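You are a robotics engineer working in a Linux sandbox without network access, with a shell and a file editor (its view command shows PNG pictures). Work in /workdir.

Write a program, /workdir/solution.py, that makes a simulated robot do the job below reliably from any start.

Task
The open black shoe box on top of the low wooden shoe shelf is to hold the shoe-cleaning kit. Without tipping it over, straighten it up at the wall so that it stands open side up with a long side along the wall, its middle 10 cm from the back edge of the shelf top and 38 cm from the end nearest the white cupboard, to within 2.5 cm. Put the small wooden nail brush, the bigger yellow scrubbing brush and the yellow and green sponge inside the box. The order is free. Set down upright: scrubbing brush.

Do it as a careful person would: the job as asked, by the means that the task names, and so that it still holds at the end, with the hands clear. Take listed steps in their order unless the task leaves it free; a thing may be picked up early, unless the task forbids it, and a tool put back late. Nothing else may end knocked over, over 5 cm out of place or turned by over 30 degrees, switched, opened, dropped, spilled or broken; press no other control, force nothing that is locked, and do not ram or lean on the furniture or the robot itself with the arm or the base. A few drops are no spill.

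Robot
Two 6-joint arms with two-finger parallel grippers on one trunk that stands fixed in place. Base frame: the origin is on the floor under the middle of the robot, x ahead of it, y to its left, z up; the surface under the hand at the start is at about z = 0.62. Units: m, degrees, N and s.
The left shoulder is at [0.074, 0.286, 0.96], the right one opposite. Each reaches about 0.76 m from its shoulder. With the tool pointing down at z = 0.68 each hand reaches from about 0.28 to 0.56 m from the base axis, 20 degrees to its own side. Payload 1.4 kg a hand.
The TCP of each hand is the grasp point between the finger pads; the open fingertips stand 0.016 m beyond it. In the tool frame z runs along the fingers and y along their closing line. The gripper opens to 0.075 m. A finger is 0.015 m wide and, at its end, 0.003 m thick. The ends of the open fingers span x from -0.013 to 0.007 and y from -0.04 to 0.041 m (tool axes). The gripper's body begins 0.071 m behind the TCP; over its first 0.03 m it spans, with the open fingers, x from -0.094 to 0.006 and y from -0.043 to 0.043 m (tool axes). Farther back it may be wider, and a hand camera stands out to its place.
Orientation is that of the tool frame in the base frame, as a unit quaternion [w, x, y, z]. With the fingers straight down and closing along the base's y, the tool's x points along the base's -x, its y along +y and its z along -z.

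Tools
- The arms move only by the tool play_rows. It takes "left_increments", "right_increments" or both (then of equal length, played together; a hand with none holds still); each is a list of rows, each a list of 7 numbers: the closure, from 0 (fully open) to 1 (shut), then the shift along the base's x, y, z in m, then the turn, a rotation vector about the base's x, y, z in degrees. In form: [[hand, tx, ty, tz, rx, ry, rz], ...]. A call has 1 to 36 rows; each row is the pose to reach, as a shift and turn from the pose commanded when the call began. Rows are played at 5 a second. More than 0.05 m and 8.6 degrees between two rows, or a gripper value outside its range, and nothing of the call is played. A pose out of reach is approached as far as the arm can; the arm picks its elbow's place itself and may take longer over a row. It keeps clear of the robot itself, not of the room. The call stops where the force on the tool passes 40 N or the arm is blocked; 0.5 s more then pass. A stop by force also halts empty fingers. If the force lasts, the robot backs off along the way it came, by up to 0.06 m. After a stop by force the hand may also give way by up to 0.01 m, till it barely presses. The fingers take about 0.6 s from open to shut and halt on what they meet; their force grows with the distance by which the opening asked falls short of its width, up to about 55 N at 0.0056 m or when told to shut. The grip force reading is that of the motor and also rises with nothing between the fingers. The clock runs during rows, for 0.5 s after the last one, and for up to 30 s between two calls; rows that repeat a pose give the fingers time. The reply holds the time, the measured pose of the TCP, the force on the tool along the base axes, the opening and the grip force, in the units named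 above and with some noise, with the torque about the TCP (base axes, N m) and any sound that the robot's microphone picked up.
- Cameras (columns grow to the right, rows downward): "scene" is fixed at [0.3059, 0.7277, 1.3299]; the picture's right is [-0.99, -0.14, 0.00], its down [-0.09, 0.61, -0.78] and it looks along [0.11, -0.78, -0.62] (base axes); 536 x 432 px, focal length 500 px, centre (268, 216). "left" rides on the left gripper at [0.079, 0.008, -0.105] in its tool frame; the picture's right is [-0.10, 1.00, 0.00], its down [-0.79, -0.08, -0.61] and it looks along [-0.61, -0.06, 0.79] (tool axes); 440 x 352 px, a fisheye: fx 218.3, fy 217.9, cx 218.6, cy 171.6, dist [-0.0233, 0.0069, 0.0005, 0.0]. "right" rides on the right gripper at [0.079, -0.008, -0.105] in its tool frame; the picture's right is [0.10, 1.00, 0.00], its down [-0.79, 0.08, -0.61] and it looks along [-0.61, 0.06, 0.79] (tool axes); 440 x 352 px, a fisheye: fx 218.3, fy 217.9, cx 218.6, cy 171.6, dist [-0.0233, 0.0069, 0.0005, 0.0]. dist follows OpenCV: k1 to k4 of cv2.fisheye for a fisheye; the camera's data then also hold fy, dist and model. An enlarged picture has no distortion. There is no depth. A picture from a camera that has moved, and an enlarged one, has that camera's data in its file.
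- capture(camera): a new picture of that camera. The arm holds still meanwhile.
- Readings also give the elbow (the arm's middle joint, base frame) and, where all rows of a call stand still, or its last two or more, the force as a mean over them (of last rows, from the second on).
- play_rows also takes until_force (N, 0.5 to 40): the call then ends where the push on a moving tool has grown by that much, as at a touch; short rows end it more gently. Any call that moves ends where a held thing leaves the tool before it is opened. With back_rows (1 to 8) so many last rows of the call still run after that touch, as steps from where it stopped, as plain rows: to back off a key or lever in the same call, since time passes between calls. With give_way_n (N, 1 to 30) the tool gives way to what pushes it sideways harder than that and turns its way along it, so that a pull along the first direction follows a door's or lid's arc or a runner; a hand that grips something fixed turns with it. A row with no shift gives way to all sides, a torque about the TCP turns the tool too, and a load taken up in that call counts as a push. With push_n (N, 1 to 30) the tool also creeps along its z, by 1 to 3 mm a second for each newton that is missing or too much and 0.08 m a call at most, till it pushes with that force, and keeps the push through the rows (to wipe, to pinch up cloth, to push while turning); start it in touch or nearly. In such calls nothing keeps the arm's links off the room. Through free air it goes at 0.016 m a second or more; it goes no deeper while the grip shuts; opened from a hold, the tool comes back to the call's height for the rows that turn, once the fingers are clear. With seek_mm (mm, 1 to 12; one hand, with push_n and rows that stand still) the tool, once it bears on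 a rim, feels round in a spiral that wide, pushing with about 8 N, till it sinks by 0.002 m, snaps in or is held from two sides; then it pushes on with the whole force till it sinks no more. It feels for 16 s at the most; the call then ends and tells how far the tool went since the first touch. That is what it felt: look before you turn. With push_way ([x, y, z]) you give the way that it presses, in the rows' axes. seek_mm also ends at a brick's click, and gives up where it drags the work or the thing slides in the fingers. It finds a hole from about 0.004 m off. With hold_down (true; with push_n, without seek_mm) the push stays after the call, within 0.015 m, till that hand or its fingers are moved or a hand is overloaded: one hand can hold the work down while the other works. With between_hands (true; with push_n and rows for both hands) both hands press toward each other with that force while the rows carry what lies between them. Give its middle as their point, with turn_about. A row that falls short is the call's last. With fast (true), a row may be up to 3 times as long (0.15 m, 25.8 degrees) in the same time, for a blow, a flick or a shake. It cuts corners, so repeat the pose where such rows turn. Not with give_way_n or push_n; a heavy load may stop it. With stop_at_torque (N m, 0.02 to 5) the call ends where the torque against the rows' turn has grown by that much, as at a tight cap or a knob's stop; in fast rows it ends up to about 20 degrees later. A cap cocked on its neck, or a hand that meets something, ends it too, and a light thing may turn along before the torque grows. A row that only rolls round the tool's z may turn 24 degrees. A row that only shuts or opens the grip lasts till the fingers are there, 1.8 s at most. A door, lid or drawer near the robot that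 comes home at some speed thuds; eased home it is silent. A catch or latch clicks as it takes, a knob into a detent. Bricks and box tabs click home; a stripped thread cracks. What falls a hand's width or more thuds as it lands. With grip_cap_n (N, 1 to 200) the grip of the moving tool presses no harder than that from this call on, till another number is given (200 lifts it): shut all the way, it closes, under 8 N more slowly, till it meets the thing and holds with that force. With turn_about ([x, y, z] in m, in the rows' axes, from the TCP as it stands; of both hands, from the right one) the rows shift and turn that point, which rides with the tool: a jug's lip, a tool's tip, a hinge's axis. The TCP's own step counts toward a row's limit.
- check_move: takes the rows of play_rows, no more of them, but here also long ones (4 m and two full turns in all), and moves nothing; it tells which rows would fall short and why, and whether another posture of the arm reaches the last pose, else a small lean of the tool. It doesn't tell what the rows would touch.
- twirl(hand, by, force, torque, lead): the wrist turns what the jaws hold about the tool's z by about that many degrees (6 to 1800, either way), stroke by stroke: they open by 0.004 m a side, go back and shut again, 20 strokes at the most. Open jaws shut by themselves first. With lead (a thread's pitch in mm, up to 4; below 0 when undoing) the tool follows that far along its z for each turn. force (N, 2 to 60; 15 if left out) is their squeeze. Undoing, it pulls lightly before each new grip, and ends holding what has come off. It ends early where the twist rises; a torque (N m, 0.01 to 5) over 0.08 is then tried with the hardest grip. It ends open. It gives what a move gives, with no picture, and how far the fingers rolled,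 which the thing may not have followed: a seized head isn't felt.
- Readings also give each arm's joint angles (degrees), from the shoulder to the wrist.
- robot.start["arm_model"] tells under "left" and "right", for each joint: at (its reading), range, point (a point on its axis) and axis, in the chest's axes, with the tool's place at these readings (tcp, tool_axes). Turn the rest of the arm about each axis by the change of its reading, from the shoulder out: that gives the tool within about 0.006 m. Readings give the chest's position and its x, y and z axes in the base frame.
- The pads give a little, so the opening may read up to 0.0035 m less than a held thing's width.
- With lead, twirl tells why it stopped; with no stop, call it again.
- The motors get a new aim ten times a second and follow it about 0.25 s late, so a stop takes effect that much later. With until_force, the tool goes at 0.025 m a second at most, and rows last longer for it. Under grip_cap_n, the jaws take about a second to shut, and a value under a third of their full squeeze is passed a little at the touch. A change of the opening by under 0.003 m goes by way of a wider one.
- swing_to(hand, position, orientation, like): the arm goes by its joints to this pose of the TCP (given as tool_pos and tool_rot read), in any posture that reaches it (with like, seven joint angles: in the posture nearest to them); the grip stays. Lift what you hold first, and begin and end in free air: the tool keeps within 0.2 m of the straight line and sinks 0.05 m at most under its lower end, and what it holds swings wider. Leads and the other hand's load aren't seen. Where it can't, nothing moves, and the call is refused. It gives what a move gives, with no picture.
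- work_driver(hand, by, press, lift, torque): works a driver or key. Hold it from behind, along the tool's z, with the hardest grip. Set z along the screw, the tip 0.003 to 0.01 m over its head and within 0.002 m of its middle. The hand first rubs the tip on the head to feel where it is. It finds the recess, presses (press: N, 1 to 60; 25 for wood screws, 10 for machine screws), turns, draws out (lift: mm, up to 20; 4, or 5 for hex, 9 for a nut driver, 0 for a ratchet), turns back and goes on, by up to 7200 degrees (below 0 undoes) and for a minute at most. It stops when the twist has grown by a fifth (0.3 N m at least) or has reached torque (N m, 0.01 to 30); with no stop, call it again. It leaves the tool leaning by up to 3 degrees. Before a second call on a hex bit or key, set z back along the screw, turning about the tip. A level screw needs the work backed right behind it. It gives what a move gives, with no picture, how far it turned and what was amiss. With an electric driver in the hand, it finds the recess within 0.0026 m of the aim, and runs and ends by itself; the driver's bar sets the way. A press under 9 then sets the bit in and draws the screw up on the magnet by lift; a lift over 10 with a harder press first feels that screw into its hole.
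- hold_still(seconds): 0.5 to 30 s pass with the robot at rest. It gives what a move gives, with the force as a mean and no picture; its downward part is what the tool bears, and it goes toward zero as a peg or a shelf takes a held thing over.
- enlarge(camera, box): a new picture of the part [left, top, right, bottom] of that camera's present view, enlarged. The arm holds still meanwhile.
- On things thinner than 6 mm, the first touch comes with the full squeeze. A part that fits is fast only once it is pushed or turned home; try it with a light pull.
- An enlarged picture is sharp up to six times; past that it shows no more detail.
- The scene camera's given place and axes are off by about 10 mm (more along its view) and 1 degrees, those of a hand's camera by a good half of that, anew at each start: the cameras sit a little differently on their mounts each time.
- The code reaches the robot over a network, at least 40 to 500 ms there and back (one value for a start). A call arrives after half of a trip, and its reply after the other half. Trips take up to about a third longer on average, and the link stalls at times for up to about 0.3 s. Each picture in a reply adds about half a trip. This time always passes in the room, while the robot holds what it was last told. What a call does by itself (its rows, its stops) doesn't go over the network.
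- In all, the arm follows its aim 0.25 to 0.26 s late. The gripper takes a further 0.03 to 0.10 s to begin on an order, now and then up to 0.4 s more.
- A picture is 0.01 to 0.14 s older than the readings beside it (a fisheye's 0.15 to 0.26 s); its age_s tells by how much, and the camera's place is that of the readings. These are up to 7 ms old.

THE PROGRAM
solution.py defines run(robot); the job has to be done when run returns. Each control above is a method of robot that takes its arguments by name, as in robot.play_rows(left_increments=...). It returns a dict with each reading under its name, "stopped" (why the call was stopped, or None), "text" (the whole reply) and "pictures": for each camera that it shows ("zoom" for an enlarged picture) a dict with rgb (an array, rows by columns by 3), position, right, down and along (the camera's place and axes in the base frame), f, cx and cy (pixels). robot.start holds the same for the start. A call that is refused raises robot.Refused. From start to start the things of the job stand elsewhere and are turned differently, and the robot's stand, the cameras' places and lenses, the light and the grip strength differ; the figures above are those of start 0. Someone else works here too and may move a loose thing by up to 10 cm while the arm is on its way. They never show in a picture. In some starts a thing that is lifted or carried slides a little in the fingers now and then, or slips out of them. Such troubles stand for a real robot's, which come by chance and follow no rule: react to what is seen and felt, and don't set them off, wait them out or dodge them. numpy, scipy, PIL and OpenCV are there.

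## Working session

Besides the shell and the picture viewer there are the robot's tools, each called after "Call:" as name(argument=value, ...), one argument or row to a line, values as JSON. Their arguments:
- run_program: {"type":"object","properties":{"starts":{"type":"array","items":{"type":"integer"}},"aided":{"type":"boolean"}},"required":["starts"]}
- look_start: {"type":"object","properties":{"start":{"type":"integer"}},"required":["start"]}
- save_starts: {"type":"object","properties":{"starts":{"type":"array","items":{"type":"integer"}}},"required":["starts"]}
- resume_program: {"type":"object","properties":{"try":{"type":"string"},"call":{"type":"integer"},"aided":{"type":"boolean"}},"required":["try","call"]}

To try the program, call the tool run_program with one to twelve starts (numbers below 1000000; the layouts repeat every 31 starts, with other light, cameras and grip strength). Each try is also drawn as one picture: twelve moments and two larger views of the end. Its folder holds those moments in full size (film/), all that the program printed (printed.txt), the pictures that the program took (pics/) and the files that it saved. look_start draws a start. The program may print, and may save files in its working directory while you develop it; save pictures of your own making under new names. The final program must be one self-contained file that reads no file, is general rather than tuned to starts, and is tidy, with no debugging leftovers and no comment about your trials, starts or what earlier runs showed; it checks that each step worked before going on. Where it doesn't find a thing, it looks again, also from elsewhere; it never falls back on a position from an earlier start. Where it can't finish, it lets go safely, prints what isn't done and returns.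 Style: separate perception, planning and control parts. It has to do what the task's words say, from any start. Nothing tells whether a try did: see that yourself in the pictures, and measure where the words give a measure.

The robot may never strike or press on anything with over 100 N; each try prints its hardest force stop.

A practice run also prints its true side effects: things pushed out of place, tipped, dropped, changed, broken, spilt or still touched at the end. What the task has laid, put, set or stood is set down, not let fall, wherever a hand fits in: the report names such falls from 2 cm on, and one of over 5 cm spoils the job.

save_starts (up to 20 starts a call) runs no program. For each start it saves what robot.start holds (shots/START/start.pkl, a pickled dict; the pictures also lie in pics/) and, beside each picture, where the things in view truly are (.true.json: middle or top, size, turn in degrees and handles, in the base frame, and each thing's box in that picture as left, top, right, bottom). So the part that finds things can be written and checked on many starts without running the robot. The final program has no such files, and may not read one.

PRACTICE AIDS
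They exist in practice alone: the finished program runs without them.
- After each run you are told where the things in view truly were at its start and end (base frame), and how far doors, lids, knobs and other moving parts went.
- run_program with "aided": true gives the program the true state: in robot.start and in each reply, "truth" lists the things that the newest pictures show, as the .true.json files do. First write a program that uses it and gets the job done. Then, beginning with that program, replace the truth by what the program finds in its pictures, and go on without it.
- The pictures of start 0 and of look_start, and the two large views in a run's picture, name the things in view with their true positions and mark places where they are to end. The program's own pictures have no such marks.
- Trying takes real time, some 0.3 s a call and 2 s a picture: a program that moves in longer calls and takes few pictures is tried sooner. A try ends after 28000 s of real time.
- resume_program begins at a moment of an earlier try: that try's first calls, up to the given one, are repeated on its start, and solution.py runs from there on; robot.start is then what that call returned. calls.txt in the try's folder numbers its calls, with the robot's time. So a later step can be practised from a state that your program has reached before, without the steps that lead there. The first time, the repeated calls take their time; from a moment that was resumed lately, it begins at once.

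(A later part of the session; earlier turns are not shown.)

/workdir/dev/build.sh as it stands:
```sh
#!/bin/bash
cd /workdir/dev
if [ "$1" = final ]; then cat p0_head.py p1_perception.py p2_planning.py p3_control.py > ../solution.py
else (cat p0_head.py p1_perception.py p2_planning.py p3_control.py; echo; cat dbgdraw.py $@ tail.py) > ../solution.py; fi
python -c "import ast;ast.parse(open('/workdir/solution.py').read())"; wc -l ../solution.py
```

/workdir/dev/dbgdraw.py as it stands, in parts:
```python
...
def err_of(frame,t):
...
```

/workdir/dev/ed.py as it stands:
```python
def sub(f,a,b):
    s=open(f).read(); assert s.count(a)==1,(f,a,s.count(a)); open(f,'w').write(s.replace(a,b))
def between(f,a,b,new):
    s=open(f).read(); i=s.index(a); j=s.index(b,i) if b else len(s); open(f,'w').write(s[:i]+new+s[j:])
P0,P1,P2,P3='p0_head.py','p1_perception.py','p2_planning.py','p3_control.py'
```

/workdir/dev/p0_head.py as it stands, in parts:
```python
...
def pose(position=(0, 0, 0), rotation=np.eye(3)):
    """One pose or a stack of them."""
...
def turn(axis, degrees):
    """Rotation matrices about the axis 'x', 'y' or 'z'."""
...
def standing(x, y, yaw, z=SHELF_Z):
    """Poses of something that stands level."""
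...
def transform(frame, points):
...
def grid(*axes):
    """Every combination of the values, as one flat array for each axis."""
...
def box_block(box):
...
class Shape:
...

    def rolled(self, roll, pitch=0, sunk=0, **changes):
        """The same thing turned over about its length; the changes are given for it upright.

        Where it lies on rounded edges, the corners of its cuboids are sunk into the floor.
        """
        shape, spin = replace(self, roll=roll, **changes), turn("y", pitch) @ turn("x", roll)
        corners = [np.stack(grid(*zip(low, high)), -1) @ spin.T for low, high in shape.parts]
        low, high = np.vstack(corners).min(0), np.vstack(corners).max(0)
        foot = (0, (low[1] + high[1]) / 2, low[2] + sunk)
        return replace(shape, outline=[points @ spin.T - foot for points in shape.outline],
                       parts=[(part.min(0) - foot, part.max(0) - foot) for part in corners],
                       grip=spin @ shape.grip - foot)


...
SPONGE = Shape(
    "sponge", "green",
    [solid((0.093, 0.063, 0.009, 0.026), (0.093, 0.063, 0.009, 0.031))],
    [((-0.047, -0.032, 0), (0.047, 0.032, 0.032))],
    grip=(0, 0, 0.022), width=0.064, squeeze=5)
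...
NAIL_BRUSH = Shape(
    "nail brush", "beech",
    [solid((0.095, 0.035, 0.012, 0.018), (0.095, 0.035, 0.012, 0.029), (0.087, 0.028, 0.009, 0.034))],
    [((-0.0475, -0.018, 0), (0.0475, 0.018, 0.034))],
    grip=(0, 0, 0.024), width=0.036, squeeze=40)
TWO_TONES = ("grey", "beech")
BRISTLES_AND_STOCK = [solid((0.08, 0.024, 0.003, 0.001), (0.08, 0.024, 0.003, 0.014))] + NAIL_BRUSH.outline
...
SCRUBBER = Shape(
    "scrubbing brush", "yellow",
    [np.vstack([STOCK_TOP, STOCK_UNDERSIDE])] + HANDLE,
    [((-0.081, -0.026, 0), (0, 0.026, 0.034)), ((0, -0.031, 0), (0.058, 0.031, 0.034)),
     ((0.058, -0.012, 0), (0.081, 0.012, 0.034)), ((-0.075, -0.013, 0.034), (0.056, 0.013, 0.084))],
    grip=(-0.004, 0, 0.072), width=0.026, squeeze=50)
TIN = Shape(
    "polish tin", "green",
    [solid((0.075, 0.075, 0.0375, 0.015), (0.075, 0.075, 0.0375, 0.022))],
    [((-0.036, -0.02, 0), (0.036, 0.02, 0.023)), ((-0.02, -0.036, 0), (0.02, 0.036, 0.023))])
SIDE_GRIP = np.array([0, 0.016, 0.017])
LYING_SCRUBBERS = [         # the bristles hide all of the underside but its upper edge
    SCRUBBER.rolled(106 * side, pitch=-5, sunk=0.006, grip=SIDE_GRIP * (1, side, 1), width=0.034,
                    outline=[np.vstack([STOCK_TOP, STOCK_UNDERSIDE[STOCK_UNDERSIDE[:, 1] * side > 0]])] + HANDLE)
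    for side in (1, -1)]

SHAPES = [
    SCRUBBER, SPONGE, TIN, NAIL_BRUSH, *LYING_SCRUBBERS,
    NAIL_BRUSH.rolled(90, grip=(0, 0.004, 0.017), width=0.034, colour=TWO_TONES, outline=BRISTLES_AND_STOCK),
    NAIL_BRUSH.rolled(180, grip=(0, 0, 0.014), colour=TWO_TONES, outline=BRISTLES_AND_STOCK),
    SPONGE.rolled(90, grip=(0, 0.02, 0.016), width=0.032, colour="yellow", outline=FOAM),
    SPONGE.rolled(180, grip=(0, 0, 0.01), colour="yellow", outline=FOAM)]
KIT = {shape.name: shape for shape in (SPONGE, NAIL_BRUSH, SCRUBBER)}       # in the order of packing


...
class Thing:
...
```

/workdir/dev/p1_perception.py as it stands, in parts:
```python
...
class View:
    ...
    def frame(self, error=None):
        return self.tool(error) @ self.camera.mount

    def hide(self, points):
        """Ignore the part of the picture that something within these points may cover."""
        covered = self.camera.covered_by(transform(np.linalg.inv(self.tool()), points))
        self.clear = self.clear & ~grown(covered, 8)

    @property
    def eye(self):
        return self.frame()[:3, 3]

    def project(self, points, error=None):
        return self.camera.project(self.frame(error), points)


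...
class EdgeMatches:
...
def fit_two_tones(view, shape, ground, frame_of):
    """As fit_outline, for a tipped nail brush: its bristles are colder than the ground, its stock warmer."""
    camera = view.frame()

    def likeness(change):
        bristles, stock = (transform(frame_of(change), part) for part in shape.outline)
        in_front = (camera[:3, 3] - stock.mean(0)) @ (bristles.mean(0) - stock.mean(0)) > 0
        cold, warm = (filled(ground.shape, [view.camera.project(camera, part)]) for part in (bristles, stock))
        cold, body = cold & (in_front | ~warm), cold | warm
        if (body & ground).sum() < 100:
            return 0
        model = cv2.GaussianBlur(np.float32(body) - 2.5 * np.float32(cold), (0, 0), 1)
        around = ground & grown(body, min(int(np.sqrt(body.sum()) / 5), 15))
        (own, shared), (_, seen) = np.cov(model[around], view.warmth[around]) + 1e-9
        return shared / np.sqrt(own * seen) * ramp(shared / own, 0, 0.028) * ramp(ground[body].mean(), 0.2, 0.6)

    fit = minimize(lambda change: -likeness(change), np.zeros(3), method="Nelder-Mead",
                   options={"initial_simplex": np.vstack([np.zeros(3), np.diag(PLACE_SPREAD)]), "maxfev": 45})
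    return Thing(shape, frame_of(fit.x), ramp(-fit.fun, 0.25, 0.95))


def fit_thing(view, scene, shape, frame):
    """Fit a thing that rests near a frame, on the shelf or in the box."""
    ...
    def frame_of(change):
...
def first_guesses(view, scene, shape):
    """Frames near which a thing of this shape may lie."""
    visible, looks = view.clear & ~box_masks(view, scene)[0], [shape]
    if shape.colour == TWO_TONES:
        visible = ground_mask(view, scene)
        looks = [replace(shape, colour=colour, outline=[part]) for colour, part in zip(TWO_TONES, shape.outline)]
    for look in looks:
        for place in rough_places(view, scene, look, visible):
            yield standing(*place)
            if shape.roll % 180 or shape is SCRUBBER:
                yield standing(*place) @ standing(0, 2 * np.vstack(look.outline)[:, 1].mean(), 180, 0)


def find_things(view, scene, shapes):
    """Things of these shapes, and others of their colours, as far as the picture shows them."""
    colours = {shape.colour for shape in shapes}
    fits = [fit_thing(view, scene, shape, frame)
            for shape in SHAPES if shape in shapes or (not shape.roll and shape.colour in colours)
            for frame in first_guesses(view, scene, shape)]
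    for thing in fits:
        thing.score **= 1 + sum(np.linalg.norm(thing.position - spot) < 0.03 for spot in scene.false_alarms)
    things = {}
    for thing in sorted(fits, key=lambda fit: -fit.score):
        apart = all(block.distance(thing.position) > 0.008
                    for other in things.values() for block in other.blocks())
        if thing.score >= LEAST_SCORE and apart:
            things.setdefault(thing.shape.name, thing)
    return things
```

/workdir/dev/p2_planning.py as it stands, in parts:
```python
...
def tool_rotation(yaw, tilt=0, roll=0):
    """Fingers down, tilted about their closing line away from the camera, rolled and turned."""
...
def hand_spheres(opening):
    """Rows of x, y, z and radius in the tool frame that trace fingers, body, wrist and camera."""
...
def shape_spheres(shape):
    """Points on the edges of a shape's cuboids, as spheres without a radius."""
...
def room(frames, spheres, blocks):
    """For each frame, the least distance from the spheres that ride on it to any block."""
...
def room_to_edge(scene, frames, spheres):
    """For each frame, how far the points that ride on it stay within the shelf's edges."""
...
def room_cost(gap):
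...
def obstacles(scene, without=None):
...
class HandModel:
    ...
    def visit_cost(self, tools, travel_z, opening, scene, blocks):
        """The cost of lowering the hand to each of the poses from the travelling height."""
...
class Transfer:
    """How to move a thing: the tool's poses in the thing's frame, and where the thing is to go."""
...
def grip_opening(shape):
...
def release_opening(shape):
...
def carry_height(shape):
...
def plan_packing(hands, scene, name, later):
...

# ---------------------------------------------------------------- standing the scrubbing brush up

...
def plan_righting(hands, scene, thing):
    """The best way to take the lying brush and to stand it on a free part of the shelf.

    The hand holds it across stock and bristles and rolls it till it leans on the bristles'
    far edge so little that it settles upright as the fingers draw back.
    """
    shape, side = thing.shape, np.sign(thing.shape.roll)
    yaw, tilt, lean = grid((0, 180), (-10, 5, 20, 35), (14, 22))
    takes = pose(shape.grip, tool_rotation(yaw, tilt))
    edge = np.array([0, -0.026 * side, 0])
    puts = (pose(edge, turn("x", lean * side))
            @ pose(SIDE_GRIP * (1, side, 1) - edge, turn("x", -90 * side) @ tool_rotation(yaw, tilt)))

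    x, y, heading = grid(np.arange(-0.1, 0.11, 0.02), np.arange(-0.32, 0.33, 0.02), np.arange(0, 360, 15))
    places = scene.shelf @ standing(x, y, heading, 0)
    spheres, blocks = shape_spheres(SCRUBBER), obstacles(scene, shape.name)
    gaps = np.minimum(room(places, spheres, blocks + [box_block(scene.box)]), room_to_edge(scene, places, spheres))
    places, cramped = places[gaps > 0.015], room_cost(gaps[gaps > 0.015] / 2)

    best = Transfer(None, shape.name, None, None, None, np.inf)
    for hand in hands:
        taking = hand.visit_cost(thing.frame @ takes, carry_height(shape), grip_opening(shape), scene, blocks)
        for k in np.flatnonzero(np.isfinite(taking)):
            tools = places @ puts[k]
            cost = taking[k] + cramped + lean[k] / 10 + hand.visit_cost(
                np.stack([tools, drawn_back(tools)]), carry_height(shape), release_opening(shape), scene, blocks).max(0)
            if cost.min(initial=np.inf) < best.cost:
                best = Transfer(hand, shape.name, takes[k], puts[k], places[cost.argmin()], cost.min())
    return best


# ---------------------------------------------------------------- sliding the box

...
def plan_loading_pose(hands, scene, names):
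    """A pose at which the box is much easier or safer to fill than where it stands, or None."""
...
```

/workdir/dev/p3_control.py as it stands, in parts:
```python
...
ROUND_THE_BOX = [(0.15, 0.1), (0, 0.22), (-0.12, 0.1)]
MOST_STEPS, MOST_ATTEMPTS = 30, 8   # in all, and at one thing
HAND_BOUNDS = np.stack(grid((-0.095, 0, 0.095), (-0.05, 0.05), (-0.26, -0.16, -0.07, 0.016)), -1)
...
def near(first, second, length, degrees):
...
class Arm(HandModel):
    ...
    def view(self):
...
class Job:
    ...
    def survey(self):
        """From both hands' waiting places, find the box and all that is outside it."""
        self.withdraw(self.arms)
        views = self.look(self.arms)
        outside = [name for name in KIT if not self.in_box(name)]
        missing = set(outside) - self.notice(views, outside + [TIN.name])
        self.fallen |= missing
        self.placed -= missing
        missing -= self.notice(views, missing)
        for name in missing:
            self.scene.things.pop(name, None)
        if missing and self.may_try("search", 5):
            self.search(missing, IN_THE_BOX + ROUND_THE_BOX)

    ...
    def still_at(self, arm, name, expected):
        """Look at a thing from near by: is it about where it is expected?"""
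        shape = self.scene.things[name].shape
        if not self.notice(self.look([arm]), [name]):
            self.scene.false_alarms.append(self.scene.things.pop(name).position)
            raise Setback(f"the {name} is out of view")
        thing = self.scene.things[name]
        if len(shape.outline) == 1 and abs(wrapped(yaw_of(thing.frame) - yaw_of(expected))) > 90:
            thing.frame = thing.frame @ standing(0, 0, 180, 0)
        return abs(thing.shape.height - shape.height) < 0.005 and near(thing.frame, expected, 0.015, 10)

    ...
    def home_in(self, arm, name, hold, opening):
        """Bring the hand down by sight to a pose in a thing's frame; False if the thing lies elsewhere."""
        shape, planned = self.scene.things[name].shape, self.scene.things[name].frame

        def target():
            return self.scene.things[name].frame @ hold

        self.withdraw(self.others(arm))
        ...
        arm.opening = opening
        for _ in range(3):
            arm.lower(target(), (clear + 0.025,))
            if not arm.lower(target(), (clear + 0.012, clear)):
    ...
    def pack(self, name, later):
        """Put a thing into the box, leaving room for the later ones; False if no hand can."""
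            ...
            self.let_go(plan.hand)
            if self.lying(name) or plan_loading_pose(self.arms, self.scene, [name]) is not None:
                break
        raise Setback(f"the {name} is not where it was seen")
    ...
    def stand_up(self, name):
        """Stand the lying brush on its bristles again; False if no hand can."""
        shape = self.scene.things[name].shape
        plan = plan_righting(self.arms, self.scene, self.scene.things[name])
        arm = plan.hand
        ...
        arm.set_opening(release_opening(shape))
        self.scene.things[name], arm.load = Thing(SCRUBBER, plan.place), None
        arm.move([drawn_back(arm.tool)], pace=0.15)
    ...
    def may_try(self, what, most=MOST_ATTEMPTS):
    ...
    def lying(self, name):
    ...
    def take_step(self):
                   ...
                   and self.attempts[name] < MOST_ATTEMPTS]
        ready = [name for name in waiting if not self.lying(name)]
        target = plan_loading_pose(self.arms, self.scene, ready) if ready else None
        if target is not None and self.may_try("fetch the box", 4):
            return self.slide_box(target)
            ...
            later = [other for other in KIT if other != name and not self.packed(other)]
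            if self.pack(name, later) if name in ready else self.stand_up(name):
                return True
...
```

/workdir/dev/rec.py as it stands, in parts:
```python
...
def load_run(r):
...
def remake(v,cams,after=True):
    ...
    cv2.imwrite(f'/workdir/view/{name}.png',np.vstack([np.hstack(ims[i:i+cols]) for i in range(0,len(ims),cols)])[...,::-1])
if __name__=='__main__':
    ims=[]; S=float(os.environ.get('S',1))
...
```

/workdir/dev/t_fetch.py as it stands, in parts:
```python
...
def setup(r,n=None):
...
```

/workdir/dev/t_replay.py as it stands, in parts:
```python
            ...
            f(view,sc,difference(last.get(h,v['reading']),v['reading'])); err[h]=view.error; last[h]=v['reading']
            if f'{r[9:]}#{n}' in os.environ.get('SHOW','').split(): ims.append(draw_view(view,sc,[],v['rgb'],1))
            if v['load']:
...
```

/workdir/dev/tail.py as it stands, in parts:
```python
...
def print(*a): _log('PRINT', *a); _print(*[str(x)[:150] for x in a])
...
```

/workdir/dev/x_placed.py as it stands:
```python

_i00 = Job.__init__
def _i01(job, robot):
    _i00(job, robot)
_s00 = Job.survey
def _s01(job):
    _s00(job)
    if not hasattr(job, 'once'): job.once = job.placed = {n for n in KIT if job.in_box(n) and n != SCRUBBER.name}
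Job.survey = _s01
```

```bash
cd /workdir/dev; mkdir -p old/v26; cp p?_*.py old/v26/; python - <<'E'
from ed import *
sub(P0,'''SIDE_GRIP = np.array([0, 0.016, 0.017])
''','')
sub(P0,'grip=SIDE_GRIP * (1, side, 1), width','grip=(0, 0.016 * side, 0.017), width')
sub(P0,'''    for side in (1, -1)]

SHAPES = [
    SCRUBBER, SPONGE, TIN, NAIL_BRUSH, *LYING_SCRUBBERS,
    NAIL_BRUSH.rolled(90, grip=(0, 0.004, 0.017), width=0.034, colour=TWO_TONES, outline=BRISTLES_AND_STOCK),
    NAIL_BRUSH.rolled(180, grip=(0, 0, 0.014), colour=TWO_TONES, outline=BRISTLES_AND_STOCK),
''','''    for side in (1, -1)]
NAIL_BRUSH_ON_SIDE, NAIL_BRUSH_ON_BACK = (
    NAIL_BRUSH.rolled(roll, grip=grip, colour=TWO_TONES, outline=BRISTLES_AND_STOCK)
    for roll, grip in ((90, (0, 0.01, 0.017)), (180, (0, 0, 0.012))))
ROLLED_BACK = {             # what a quarter turn toward upright makes of a lying brush
    NAIL_BRUSH_ON_BACK: NAIL_BRUSH_ON_SIDE, NAIL_BRUSH_ON_SIDE: NAIL_BRUSH, **dict.fromkeys(LYING_SCRUBBERS, SCRUBBER)}

SHAPES = [
    SCRUBBER, SPONGE, TIN, NAIL_BRUSH, *LYING_SCRUBBERS, NAIL_BRUSH_ON_SIDE, NAIL_BRUSH_ON_BACK,
''')
sub(P0,'''    def rolled(self''','''    @property
    def reversible(self):
        """Whether it looks the same after half a turn on the spot."""
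        return self is not SCRUBBER and self.roll % 180 == 0

    def rolled(self''')
sub(P1,'if shape.roll % 180 or shape is SCRUBBER:','if not shape.reversible:')
sub(P3,'if len(shape.outline) == 1 and abs','if thing.shape.reversible and abs')
sub(P3,'return abs(thing.shape.height - shape.height) < 0.005 and near(','return thing.shape is shape and near(')
s=open(P2).read()
a=s.index('# ---------------------------------------------------------------- standing the scrubbing brush up'); b=s.index('# ---------------------------------------------------------------- sliding the box')
s=s[:a]+'''# ---------------------------------------------------------------- standing a brush up

def drawn_back(tool):
    return tool @ pose((0, 0, -0.07))


def plan_righting(hands, scene, thing):
    """The best way to take a lying brush and to set it on a free part of the shelf, rolled back by a quarter.

    The hand rolls it till it leans on its far edge so little that it settles as the lower
    finger, whose tip is then on the shelf, draws back from under it.
    """
    shape, side = thing.shape, np.sign(thing.shape.roll)
    yaw, tilt, lean = grid((0, 180), (-10, 5, 20, 35), (14, 22))
    rolls = np.array([[-16], [-8], [0], [8], [16]])
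    takes = pose(shape.grip, tool_rotation(yaw, tilt, rolls))
    puts = pose((0, 0.01 * side, 0), turn("x", (lean - 90) * side) @ tool_rotation(yaw, tilt))
    fingers = transform(puts, hand_spheres(release_opening(shape))[:, :3])
    puts[:, 2, 3] = -0.003 - fingers[..., 2].min(-1)

    x, y, heading = grid(np.arange(-0.1, 0.11, 0.02), np.arange(-0.32, 0.33, 0.02), np.arange(0, 360, 15))
    places = scene.shelf @ standing(x, y, heading, 0)
    spheres, blocks = shape_spheres(ROLLED_BACK[shape]), obstacles(scene, shape.name)
    gaps = np.minimum(room(places, spheres, blocks + [box_block(scene.box)]), room_to_edge(scene, places, spheres))
    places, cramped = places[gaps > 0.015], room_cost(gaps[gaps > 0.015] / 3)

    best = Transfer(None, shape.name, None, None, None, np.inf)
    for hand in hands:
        taking = (rolls / 14) ** 2 + hand.visit_cost(thing.frame @ takes, carry_height(shape),
                                                     grip_opening(shape), scene, blocks)
        for k in np.flatnonzero(np.isfinite(taking.min(0))):
            tools = places @ puts[k]
            cost = taking[:, k].min() + cramped + lean[k] / 10 + hand.visit_cost(
                np.stack([tools, drawn_back(tools)]), carry_height(shape), release_opening(shape), scene, blocks).max(0)
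            if cost.min(initial=np.inf) < best.cost:
                take = takes[taking[:, k].argmin(), k]
                best = Transfer(hand, shape.name, take, puts[k], places[cost.argmin()], cost.min())
    return best


'''+s[b:]
open(P2,'w').write(s)
sub(P3,'''        """Stand the lying brush on its bristles again; False if no hand can."""
        shape = self.scene.things[name].shape
        plan =''','''        """Roll a lying brush a quarter turn toward its bristles; False if it needs none or no hand can."""
        shape = self.scene.things[name].shape
        if shape not in ROLLED_BACK or not self.may_try(f"roll the {name}", 6):
            return False
        plan =''')
sub(P3,'Thing(SCRUBBER, plan.place), None','Thing(ROLLED_BACK[shape], plan.place), None')
sub(P3,'''        ready = [name for name in waiting if not self.lying(name)]
        target = plan_loading_pose(self.arms, self.scene, ready) if ready else None
''','''        target = plan_loading_pose(self.arms, self.scene, waiting)
''')
sub(P3,'if self.pack(name, later) if name in ready else self.stand_up(name):','if self.stand_up(name) or (not self.lying(name) and self.pack(name, later)):')
sub(P3,'''        for _ in range(3):
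            plan = plan_packing(''','''        shape = self.scene.things[name].shape
        for _ in range(3):
            plan = plan_packing(''')
sub(P3,'''            if self.lying(name) or plan_loading_pose(self.arms, self.scene, [name]) is not None:
''','''            if (self.scene.things[name].shape is not shape
                    or plan_loading_pose(self.arms, self.scene, [name]) is not None):
''')
sub(P3,'= 30, 8   #','= 30, 10  #')
E
cat > t_right.py <<'E'
from t_fetch import *
for r,n in (('026_start74',101),('026_start74',85),('024_start135',68)):
    H,sc=setup(r,n+1); th=sc.things['nail brush']
    for k in range(2):
        t0=time.time(); p=plan_righting(H,sc,th)
        if p.hand is None: print(r,n,'none'); break
        T=p.place@p.put; sp=hand_spheres(0.05)
        print(r,n,SHAPES.index(th.shape),p.hand.side,'cost %.1f'%p.cost,'tcp',1000*T[:3,3],'z',T[:3,2],'x',T[:3,0],'low %.0f'%(1000*((transform(T,sp[:,:3])[:,2]-sp[:,3]).min()-0.62)),'%.1fs'%(time.time()-t0))
        th=sc.things['nail brush']=Thing(ROLLED_BACK[th.shape],p.place)
E
python t_right.py; ./build.sh; sed -n 80,86p ../runs/026_start74/calls.txt; grep -n "^#9[89]\|#101" ../runs/026_start74/log.txt | cut -c1-80
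```

```text
026_start74 101 7 right cost 1.7 tcp [ 521.01 -171.47  649.26] z [ 0.56  0.79 -0.24] x [-0.82  0.57 -0.02] low -3 1.3s
026_start74 101 6 right cost 1.4 tcp [ 523.43 -172.47  650.51] z [ 0.57  0.79 -0.23] x [-0.82  0.56 -0.08] low -3 1.0s
026_start74 85 none
024_start135 68 none
1961 ../solution.py
80 143.5 s play_rows
81 144.8 s play_rows
82 147.8 s play_rows
83 147.8 s capture
84 148.0 s capture
85 157.9 s play_rows
86 158.0 s capture
88:#98 176s slide_box>let_go l n3 g0.00  p(372 133 792) -94/11/-1 F(-1 -1 -2) w7
89:#99 180s survey>withdraw>travel l n16 g0.00  p(413 298 967) -5/11/-2 F(-5 -1 
90:  #101 look e(-2 1 -4|-0.9 2.4 4.1) e(-3 -3 -2|0.9 1.4 1.0) agree 0.91 0.67 b
```

```bash
cd /workdir/dev; sed -i "s/^    _i00(job, robot)$/    _i00(job, robot); job.fallen.add('nail brush')/" x_placed.py; ./build.sh x_placed.py
```

```text
1970 ../solution.py
```

Call:
resume_program(
  try="026_start74",
  call=82,
  aided=true,
)

```text
start 74: the program ran to its end; ended at 701 s after 293 calls; force stops 0; side effects: nail brush tipped; picture: runs/027_start74/film.png
truly, at the start (base frame, m): shoe box middle [0.497, 0.091, 0.678], turned 105.0 degrees; shoe shelf top top [0.525, 0.0, 0.62], turned -90.0 degrees; nail brush middle [0.402, -0.138, 0.637], turned -4.0 degrees; shoe box top [0.497, 0.091, 0.624], turned 105.0 degrees; scrubbing brush middle [0.446, 0.335, 0.662], turned -15.0 degrees; sponge middle [0.454, -0.328, 0.636]
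truly, at the end (base frame, m): shoe box middle [0.587, -0.005, 0.678], turned 90.0 degrees; shoe shelf top top [0.525, 0.0, 0.62], turned -90.0 degrees; nail brush middle [0.563, 0.021, 0.641], turned 91.0 degrees; shoe box top [0.587, -0.005, 0.624], turned 90.0 degrees; scrubbing brush middle [0.634, 0.061, 0.666], turned -90.0 degrees; sponge middle [0.601, -0.094, 0.64]; neutral polish lid middle [0.62, -0.286, 0.639], turned 0.0 degrees; neutral shoe polish tin middle [0.62, -0.286, 0.63], turned 0.0 degrees
truly, parts that move: pedal bin lid turns from 0 (shut) to 94 (open) degrees: -0 at the start, -0 to -0 on the way, -0 at the end
Setback: the hand did not get over the nail brush.
Setback: the nail brush is not where it was seen.
Setback: the nail brush is not where it was seen.
Done.
```

Call:
resume_program(
  try="024_start135",
  call=64,
  aided=true,
)

```text
start 135: the program ran to its end; ended at 615 s after 177 calls; force stops 0; side effects: nail brush tipped; picture: runs/028_start135/film.png
truly, at the start (base frame, m): shoe box middle [0.418, -0.036, 0.678], turned 105.0 degrees; shoe shelf top top [0.475, -0.1, 0.62], turned -90.0 degrees; nail brush middle [0.349, -0.274, 0.637], turned 180.0 degrees; shoe box top [0.418, -0.036, 0.624], turned 105.0 degrees; scrubbing brush middle [0.47, 0.194, 0.662], turned -2.0 degrees; sponge middle [0.377, -0.378, 0.636]; neutral polish lid middle [0.534, -0.42, 0.639], turned 0.0 degrees; neutral shoe polish tin middle [0.534, -0.42, 0.63], turned 0.0 degrees
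truly, at the end (base frame, m): shoe box middle [0.528, -0.102, 0.678], turned 90.0 degrees; nail brush middle [0.438, -0.346, 0.637], turned -135.0 degrees; shoe box top [0.528, -0.102, 0.624], turned 90.0 degrees; scrubbing brush middle [0.562, -0.047, 0.666], turned -90.0 degrees; sponge middle [0.535, -0.189, 0.64]; neutral polish lid middle [0.534, -0.42, 0.639], turned 0.0 degrees; neutral shoe polish tin middle [0.534, -0.42, 0.63], turned 0.0 degrees
truly, parts that move: shoe dryer door turns from 0 (shut) to 110 (open) degrees: 0 at the start, 0 to 0 on the way, 0 at the end; pedal bin lid turns from 0 (shut) to 94 (open) degrees: -0 at the start, -0 to -0 on the way, -0 at the end; shoe dryer knob turns from 0 (shut) to 90 (open) degrees: 0 at the start, 0 to 0 on the way, 0 at the end
Setback: the nail brush is out of view.
Setback: the nail brush is out of view.
Setback: the nail brush is out of view.
Setback: the nail brush is out of view.
Setback: the nail brush is out of view.
Setback: the nail brush is out of view.
Setback: the nail brush is out of view.
Setback: the nail brush is out of view.
Not done: the nail brush is not set down in the box.
```

```bash
cd /workdir/runs; for r in 027_start74 028_start135; do echo $r; grep "PRINT\|nai\|stand_up [lr] \|stand_up>take.*grip_" $r/log.txt | sed -E 's/e\([^)]*\) ?//g; s/pack>//; s/ agree.*box \([^)]*\)//; s/\| pol2[^|]*//; s/\| scr0[^|]*//; s/\| spo1[^|]*//; s/stand_up/su/' | cut -c1-95 | head -$([ $r = 027_start74 ] && echo 34 || echo 14); done
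```

```text
027_start74
  #12 look | nai MISSING | nai7 0.87 (-4 4 -2d)
  #29 look | nai7 0.81 (-5 4 -3d) 
  #31 look | nai7 0.66 (-0 1 1d)
PRINT Setback: the hand did not get over the nail brush.
  #39 look | nai7 0.83 (-3 3 -4d) 
  #41 look | nai7 0.87 (-1 2 -0d)
  #45 look | nai7 0.92 (0 1 -1d)
#49 247s su>take r n3 g1.00 grip_=40 p(493 -90 654) -22/38/18 F(-3 -1 6) w35.9/36  
#61 264s su r n3 g0.33  p(526 -187 666) 8/44/77 F(-2 -1 4) w49.6/0  
#62 268s su r n17 g0.33  p(484 -244 665) 2/38/77 F(1 0 -4) w50.0/0  
  #67 look | nai7 0.87 (-3 2 -1d) 
  #84 look | nai7 0.87 (-3 1 0d) 
  #87 look | nai7 0.90 (-1 2 1d)
  #91 look | nai7 0.86 (-1 1 0d)
#95 342s su>take r n3 g1.00 grip_=40 p(523 -141 645) -0/22/1 F(-2 0 2) w35.2/34  
#107 360s su r n3 g0.33  p(464 -272 664) 17/31/-76 F(-2 -1 6) w50.0/0  
#108 364s su r n17 g0.33  p(413 -229 666) 16/33/-74 F(2 -2 -1) w50.3/0  
  #113 look | nai7 0.97 (-2 -3 -1d) 
  #115 look | nai7 0.74 (1 1 -1d)
  #119 look | nai7 0.62 (0 1 -1d)
#123 404s su>take r n3 g1.00 grip_=40 p(480 -299 643) 27/6/-2 F(-2 0 2) w35.2/34  
#135 422s su r n3 g0.33  p(480 -267 665) 30/17/-79 F(0 -0 3) w50.0/0  
#136 426s su r n17 g0.33  p(429 -224 663) 31/17/-78 F(3 -2 -2) w50.0/0  
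  #141 look | nai7 0.97 (-0 -4 7d) 
  #158 look | nai7 0.96 (-4 -5 1d) 
  #161 look | nai7 0.73 (0 -1 1d)
  #165 look | nai7 0.92 (106 188 9d)
PRINT Setback: the nail brush is not where it was seen.
  #170 look | nai7 0.97 (-2 -3 1d) 
  #172 look | nai7 0.78 (1 -2 -2d)
  #176 look | nai7 0.86 (130 188 2d)
PRINT Setback: the nail brush is not where it was seen.
  #181 look | nai7 0.98 (-3 -4 -1d) 
  #183 look | nai7 0.90 (2 3 -1d)
028_start135
  #12 look | nai MISSING | nai7 0.95 (2 1 2d)
  #50 look | nai7 0.92 (4 2 2d) 
  #67 look | nai7 0.94 (3 1 1d) 
  #69 look | nai7 0.84 (5 1 -1d)
  #73 look | nai7 0.80 (6 1 -0d)
#77 269s su>take r n3 g1.00 grip_=40 p(493 -207 638) 11/7/0 F(-2 -0 1) w35.2/35  
#89 289s su r n3 g0.33  p(428 -328 653) 31/16/-70 F(-1 0 4) w50.0/0  
#90 293s su r n17 g0.33  p(375 -286 666) 35/11/-68 F(1 0 -3) w50.2/0  
  #95 look | nai7 0.96 (3 -0 -0d) 
  #97 look | nai7 0.67 (4 1 -0d)
  #101 look | nai MISSING
PRINT Setback: the nail brush is out of view.
  #106 look | nai7 0.91 (1 -1 6d) 
  #108 look | nai MISSING
```

```bash
cd /workdir/dev; mkdir -p old/v28; cp p?_*.py old/v28/; cp old/v26/p?_*.py .; python - <<'E'
from ed import *
sub(P0,'''    def rolled(self''','''    @property
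    def reversible(self):
        """Whether it looks the same after half a turn on the spot."""
        return self is not SCRUBBER and self.roll % 180 == 0

    def rolled(self''')
sub(P1,'if shape.roll % 180 or shape is SCRUBBER:','if not shape.reversible:')
sub(P3,'if len(shape.outline) == 1 and abs','if thing.shape.reversible and abs')
sub(P2,'''    takes = pose(shape.grip, tool_rotation(yaw, tilt))
''','''    rolls = np.array([[-16], [-8], [0], [8], [16]])
    takes = pose(shape.grip, tool_rotation(yaw, tilt, rolls))
''')
sub(P2,'''        taking = hand.visit_cost(thing.frame @ takes, carry_height(shape), grip_opening(shape), scene, blocks)
        for k in np.flatnonzero(np.isfinite(taking)):
''','''        taking = (rolls / 8) ** 2 + hand.visit_cost(
            thing.frame @ takes, carry_height(shape), grip_opening(shape), scene, blocks)
        for k in np.flatnonzero(np.isfinite(taking.min(0))):
''')
sub(P2,'cost = taking[k] + cramped','cost = taking[:, k].min() + cramped')
sub(P2,'''                best = Transfer(hand, shape.name, takes[k], puts[k], places[cost.argmin()], cost.min())
''','''                take = takes[taking[:, k].argmin(), k]
                best = Transfer(hand, shape.name, take, puts[k], places[cost.argmin()], cost.min())
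''')
sub(P3,'''        ready = [name for name in waiting if not self.lying(name)]
        target = plan_loading_pose(self.arms, self.scene, ready) if ready else None
''','''        target = plan_loading_pose(self.arms, self.scene, waiting)
''')
sub(P3,'if self.pack(name, later) if name in ready else self.stand_up(name):','if self.stand_up(name) if self.lying(name) else self.pack(name, later):')
E
sed -n '/^def fit_two_tones/,/^def fit_thing/p' p1_perception.py | head -60; grep -n '"grey"\|"beech"' p1_perception.py; python rec.py 028_start135 73 101 108 027_start74 119 165 176
```

```text
def fit_two_tones(view, shape, ground, frame_of):
    """As fit_outline, for a tipped nail brush: its bristles are colder than the ground, its stock warmer."""
    camera = view.frame()

    def likeness(change):
        bristles, stock = (transform(frame_of(change), part) for part in shape.outline)
        in_front = (camera[:3, 3] - stock.mean(0)) @ (bristles.mean(0) - stock.mean(0)) > 0
        cold, warm = (filled(ground.shape, [view.camera.project(camera, part)]) for part in (bristles, stock))
        cold, body = cold & (in_front | ~warm), cold | warm
        if (body & ground).sum() < 100:
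            return 0
        model = cv2.GaussianBlur(np.float32(body) - 2.5 * np.float32(cold), (0, 0), 1)
        around = ground & grown(body, min(int(np.sqrt(body.sum()) / 5), 15))
        (own, shared), (_, seen) = np.cov(model[around], view.warmth[around]) + 1e-9
        return shared / np.sqrt(own * seen) * ramp(shared / own, 0, 0.028) * ramp(ground[body].mean(), 0.2, 0.6)

    fit = minimize(lambda change: -likeness(change), np.zeros(3), method="Nelder-Mead",
                   options={"initial_simplex": np.vstack([np.zeros(3), np.diag(PLACE_SPREAD)]), "maxfev": 45})
    return Thing(shape, frame_of(fit.x), ramp(-fit.fun, 0.25, 0.95))


def fit_thing(view, scene, shape, frame):
142:            "beech": 2.5 * np.log(np.where(wooden, np.maximum(orange, 0.04), 0.04)),
143:            "grey": ramp(self.warmth, 0.2, 0.04) * ~self.coloured,
148:            "beech": wooden & (self.warmth + redness > 0.26),
149:            "grey": (self.warmth < 0.15) & ~self.coloured,
529:             "beech": by_edges}[shape.colour]
```

View /workdir/view/m.png

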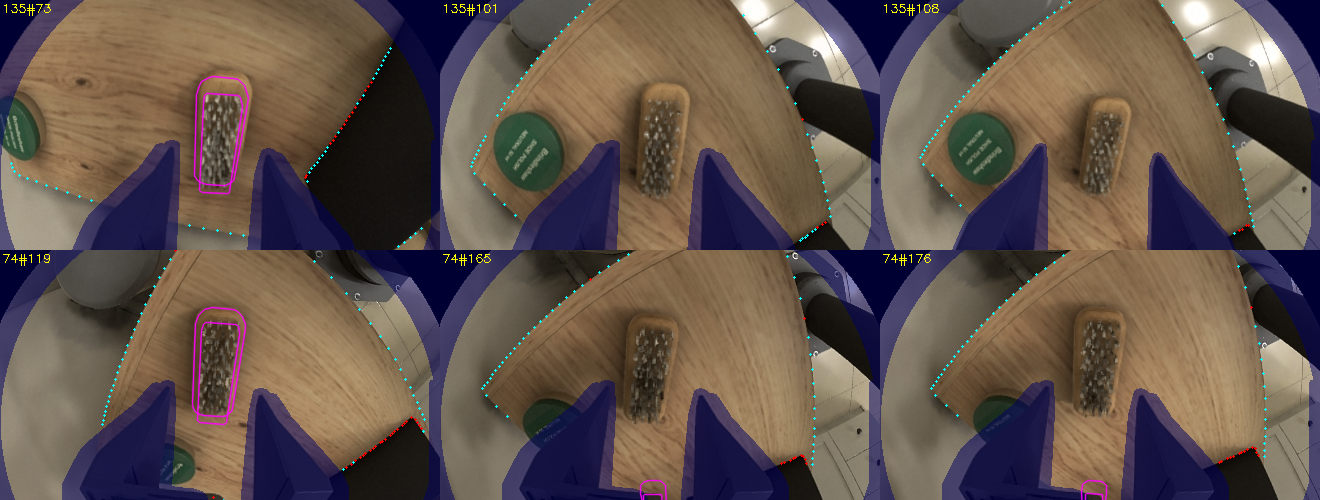

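```bash
cd /workdir/dev; grep -n "LEAST_SCORE =" p1_perception.py; sed -n '/^def ground_mask/,/^$/p' p1_perception.py; grep -n "warmth =" p1_perception.py; cat > t_two.py <<'E'
from rec import *
from multiprocessing import Pool
def one(a):
    r,n=a; V,cams=load_run(r); v=V[n]; view,sc=remake(v,cams); out=[]
    th=sc.things['nail brush']; w0=view.warmth.copy(); dist=np.linalg.norm(view.eye-th.position)
    for s in (0,0.0015,0.003):
        view.warmth=cv2.GaussianBlur(w0,(0,0),s*218/dist) if s else w0
        f=fit_thing(view,sc,th.shape,th.frame)
        bad=[fit_thing(view,sc,th.shape,th.frame@standing(x,y,0,0)).score for x,y in((0,0.06),(0,-0.06),(0.07,0.04),(-0.07,-0.04))]
        out.append('%.2f/%.2f'%(f.score,max(bad)))
    view.warmth=w0
    g=find_things(view,sc,[s for s in SHAPES if s.name=='nail brush']).get('nail brush')
    return f'{r[9:]}#{n} '+' '.join(out)+' find '+('none' if g is None else '%d %.2f %s'%(SHAPES.index(g.shape),g.score,err_of(g.frame,v['truth']['nail brush'])))
if __name__=='__main__':
    L=[]
    for r in ('027_start74','028_start135'):
        V,_=load_run(r); L+=[(r,n) for n,v in V.items() if v['where'].endswith('take') and v['things'].get('nail brush',(0,))[0] in (6,7) and v['side']=='right']
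    with Pool(4) as p: print('\n'.join(p.map(one,L[::2])))
E
OMP_NUM_THREADS=1 python t_two.py
```

```text
409:LEAST_SCORE = 0.62
def ground_mask(view, scene):
    """The pixels that have the shelf's top or the box's inside behind them, and no coloured thing."""
    edges = block_edges(shelf_block(scene.shelf), view.eye, False, 20)[0][:80]
    top = filled(view.clear.shape, [np.clip(view.project(edges), -1000, 1000)])
    walls, opening = box_masks(view, scene)
    rim = opening & grown(~opening, 3)
    return view.clear & ~grown(~(top | opening) | rim, 5) & ~grown(walls | view.coloured, 2)

131:        self.warmth = orange / (red + blue + 0.15)          # high on wood and bare cardboard
132:        self.even_warmth = orange / (cv2.dilate(red + blue, np.ones((7, 7))) + 0.15)
```

```bash
cd /workdir/dev; sed -i "s/v\['where'\].endswith('take')/'take' in v['where']/" t_two.py; OMP_NUM_THREADS=1 python t_two.py
```

```text
74#31 0.65/0.00 0.79/0.00 0.81/0.00 find 7 0.66 (1 -1 1d)
74#45 0.92/0.08 0.95/0.10 0.94/0.11 find 7 0.92 (2 -1 -1d)
74#91 0.86/0.00 0.91/0.00 0.90/0.00 find 7 0.86 (1 -2 0d)
74#119 0.62/0.00 0.76/0.00 0.78/0.00 find 7 0.62 (2 -1 -0d)
74#165 0.63/0.00 0.75/0.00 0.77/0.00 find 7 0.92 (108 185 9d)
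74#176 0.62/0.00 0.74/0.00 0.76/0.00 find 7 0.86 (132 185 2d)
74#187 0.89/0.00 0.91/0.00 0.90/0.01 find 7 0.90 (4 1 -1d)
135#73 0.81/0.00 0.87/0.00 0.86/0.02 find 7 0.80 (8 -1 -0d)
135#101 0.59/0.00 0.74/0.00 0.77/0.00 find none
135#115 0.67/0.00 0.76/0.00 0.78/0.00 find 7 0.67 (7 0 1d)
135#129 0.89/0.00 0.90/0.00 0.89/0.00 find 7 0.89 (7 1 0d)
135#143 0.90/0.00 0.92/0.00 0.91/0.07 find 7 0.91 (7 1 0d)
```

```bash
cd /workdir/dev; python - <<'E'
from ed import *
sub(P1,'''its stock warmer."""
    camera = view.frame()
''','''its stock warmer."""
    camera = view.frame()
    tuft = 0.002 * view.camera.focal.mean() / np.linalg.norm(view.eye - frame_of(np.zeros(3))[:3, 3])
    warmth = cv2.GaussianBlur(view.warmth, (0, 0), np.clip(tuft - 0.7, 0.1, 4))
''')
sub(P1,'np.cov(model[around], view.warmth[around])','np.cov(model[around], warmth[around])')
sub(P1,'''    """Things of these shapes, and others of their colours, as far as the picture shows them."""
''','''    """Things of these shapes, and others of their colours, as far as the picture shows them."""
    def credit(fit):
        known = scene.things.get(fit.shape.name)
        return fit.score + 0.2 * (known is not None and np.linalg.norm(fit.position - known.position) < 0.02)

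''')
sub(P1,'sorted(fits, key=lambda fit: -fit.score)','sorted(fits, key=credit, reverse=True)')
sub(P3,'''        self.placed -= missing
''','')
E
grep -n "self.focal" p1_perception.py | head -2; sed -i 's/for s in (0,0.0015,0.003)/for s in (0,)/; s/L\[::2\]/L[1::2]+L[8:12:2]/' t_two.py; OMP_NUM_THREADS=1 python t_two.py; cat t_nail.py | head -30
```

```text
36:        self.focal = np.array([picture["f"], picture["fy"]])
54:        return self.centre + self.focal * unit(local[..., :2]) * radius[..., None]
74#41 0.92/0.15 find 7 0.92 (1 -1 -1d)
74#87 0.92/0.00 find 7 0.93 (1 -1 1d)
74#115 0.80/0.00 find 7 0.80 (2 -1 -0d)
74#161 0.79/0.01 find 7 0.80 (2 -4 0d)
74#172 0.83/0.02 find 7 0.83 (3 -5 -2d)
74#183 0.91/0.00 find 7 0.91 (4 1 -1d)
135#69 0.87/0.00 find 7 0.88 (7 -0 -1d)
135#97 0.78/0.00 find 7 0.78 (6 -0 1d)
135#108 0.76/0.00 find 7 0.76 (7 1 1d)
135#122 0.77/0.00 find 7 0.76 (8 2 0d)
135#136 0.91/0.00 find 7 0.91 (7 1 -0d)
135#150 0.91/0.00 find 7 0.91 (7 1 -0d)
74#165 0.75/0.00 find 7 0.75 (2 -1 -1d)
74#176 0.74/0.00 find 7 0.74 (2 -1 -1d)
from rec import *
from multiprocessing import Pool
cv2.setNumThreads(0)
NS=[s for s in SHAPES if s.name=='nail brush']
def one(a):
    r,n=a; V,cams=load_run(r); v=V[n]; view,sc=remake(v,cams); t=v['truth']['nail brush']; c=np.array(t['centre'])
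    c[:2]+=sc.shelf[:2,3]-np.array(v['truth']['shoe shelf top']['top'][:2]) if 'shoe shelf top' in v['truth'] else 0
    visible = view.clear & ~box_masks(view, sc)[0]
    vis=sample(visible,view.project(c[None]))[0]>0.5 and (sc.in_box(c) or box_block(sc.box).entry(view.eye,c[None])[0]>1)
    res={}
    for s in NS:
        fits=[fit_thing(view,sc,s,p) for p in first_guesses(view,sc,s)]
        good=[f for f in fits if np.linalg.norm((f.position-c)[:2])<0.02]; bad=[f for f in fits if np.linalg.norm((f.position-c)[:2])>=0.05]
        g=max(good,key=lambda f:f.score,default=None)
        res[SHAPES.index(s)]=(g.score if g else 0,1000*np.linalg.norm((g.position-c)[:2]) if g else 0,max([f.score for f in bad],default=0))
    return r,n,v['where'],t.get('tilt',0),vis,np.linalg.norm(view.eye-c),res
if __name__=='__main__':
    jobs=[]
    for pat in sys.argv[1:]:
        for d in sorted(glob.glob(f'../runs/{pat}*')):
            r=os.path.basename(d); V,_=load_run(r); seen=set()
            for n,v in V.items():
                t=v['truth'].get('nail brush')
                if not t or 'error' not in v or v['load'] or 'release' in v['where']: continue
                key=(tuple(np.round(np.array(t['centre'])/0.01)),tuple(np.round(v['reading'][:3,3]/0.05)),tuple(np.round(v['box'][:2,3]/0.05)))
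                if key in seen or bool(t.get('tilt',0)>20)==bool(os.environ.get('UP')): continue
                seen.add(key); jobs.append((r,n))
    R=Pool(2).map(one,jobs)
    for r,n,w,tilt,vis,d,res in R:
        if vis and not os.environ.get('UP'): print(r[9:],n,'t%d d%.2f'%(tilt,d),' '.join('%d:%.2f/%2.0f/%.2f'%(k,*x) for k,x in res.items()))
```

```bash
cd /workdir/dev; ./build.sh x_placed.py; sed "s/\['nail brush'\]/['scrubbing brush', 'nail brush']/" x_dropnail.py > x_drop2.py
```

```text
1969 ../solution.py
```

Call:
resume_program(
  try="024_start135",
  call=64,
  aided=true,
)

```text
start 135: the program ran to its end; ended at 554 s after 246 calls; force stops 0; side effects: nail brush tipped; picture: runs/029_start135/film.png
truly, at the start (base frame, m): shoe box middle [0.418, -0.036, 0.678], turned 105.0 degrees; shoe shelf top top [0.475, -0.1, 0.62], turned -90.0 degrees; nail brush middle [0.349, -0.274, 0.637], turned 180.0 degrees; shoe box top [0.418, -0.036, 0.624], turned 105.0 degrees; scrubbing brush middle [0.47, 0.194, 0.662], turned -2.0 degrees; sponge middle [0.377, -0.378, 0.636]; neutral polish lid middle [0.534, -0.42, 0.639], turned 0.0 degrees; neutral shoe polish tin middle [0.534, -0.42, 0.63], turned 0.0 degrees
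truly, at the end (base frame, m): shoe box middle [0.535, -0.107, 0.678], turned 90.0 degrees; nail brush middle [0.487, -0.103, 0.641], turned -74.0 degrees; shoe box top [0.535, -0.107, 0.624], turned 90.0 degrees; scrubbing brush middle [0.571, -0.046, 0.666], turned -90.0 degrees; sponge middle [0.544, -0.194, 0.64]; neutral polish lid middle [0.534, -0.42, 0.639], turned 0.0 degrees; neutral shoe polish tin middle [0.534, -0.42, 0.63], turned 0.0 degrees
truly, parts that move: shoe dryer door turns from 0 (shut) to 110 (open) degrees: 0 at the start, 0 to 0 on the way, 0 at the end; shoe dryer knob turns from 0 (shut) to 90 (open) degrees: 0 at the start, 0 to 0 on the way, 0 at the end
Setback: the nail brush could not be set down in the box.
Setback: the box has moved.
Setback: the box has moved.
Setback: the box has moved.
Setback: the fingers did not get round the box's wall.
Done.
```

```bash
cd /workdir/runs; grep -B3 "PRINT Setback" 029_start135/log.txt | sed -E 's/pack>//; s/ agree//' | cut -c1-125; grep -B7 -m1 "the box has moved" 029_start135/log.txt | grep "look" | cut -c1-150; grep -B1 "STAYS False" 029_start135/log.txt | head -4 | cut -c1-120
```

```text
#112 307s bring_down r n9 g1.00  p(385 49 810) 85/11/-3 F(-1 -2 -0) w35.2/39  
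#113 308s bring_down r n10 g1.00  p(385 49 810) 85/11/-3 F(-2 -4 -0) w35.2/39  
#114 310s bring_down r n4 g1.00  p(385 49 810) 85/11/-3 F(-3 -3 1) w35.2/39  
PRINT Setback: the nail brush could not be set down in the box.
--
#175 429s slide_box r n5 g0.52  p(316 52 717) 85/11/-0 F(-2 -3 1) w36.0/0  
#176 432s slide_box r n3 g1.00 grip_=40 p(317 53 716) 85/12/-0 F(-3 -3 1) w2.6/36  
  #177 look e(0 1 -1|2.2 1.5 -0.7) 0.50 0.86 box (1 7 0d) STAYS False
PRINT Setback: the box has moved.
--
#190 455s slide_box r n5 g0.52  p(318 58 719) 84/12/-1 F(-1 -1 1) w36.0/0  
#191 457s slide_box r n3 g1.00 grip_=40 p(316 56 716) 84/12/-1 F(1 -0 1) w2.6/36  
  #192 look e(0 1 -1|2.2 1.6 -0.6) 0.45 0.83 box (1 9 -0d) STAYS False
PRINT Setback: the box has moved.
--
#205 480s slide_box r n5 g0.52  p(316 60 718) 85/12/-1 F(-1 -1 1) w36.0/0  
#206 483s slide_box r n3 g1.00 grip_=40 p(316 60 716) 85/12/-1 F(-2 -2 1) w2.6/36  
  #207 look e(-1 1 -1|2.2 1.5 -0.7) 0.45 0.83 box (0 11 -0d) STAYS False
PRINT Setback: the box has moved.
--
  #216 look e(-1 2 -1|2.2 1.4 -0.7) e(8 -8 -2|-2.1 1.2 3.3) 0.95 0.91 box (-1 10 -0d)
#217 501s slide_box r n6 g0.52  p(325 50 786) 85/11/-1 F(-5 -6 1) w36.6/0  
#218 502s slide_box r n5 g0.52  p(324 50 785) 85/11/-1 F(-2 -5 1) w36.6/0  
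PRINT Setback: the fingers did not get round the box's wall.
  #171 look e(-0 2 -1|2.1 1.5 -0.7) e(10 -7 -4|-2.0 0.8 3.6) agree 0.80 0.52 box (-1 7 0d)
  #177 look e(0 1 -1|2.2 1.5 -0.7) agree 0.50 0.86 box (1 7 0d) STAYS False
#176 432s slide_box r n3 g1.00 grip_=40 p(317 53 716) 85/12/-0 F(-3 -3 1) w2.6/36  
  #177 look e(0 1 -1|2.2 1.5 -0.7) agree 0.50 0.86 box (1 7 0d) STAYS False
--
#191 457s slide_box r n3 g1.00 grip_=40 p(316 56 716) 84/12/-1 F(1 -0 1) w2.6/36  
```

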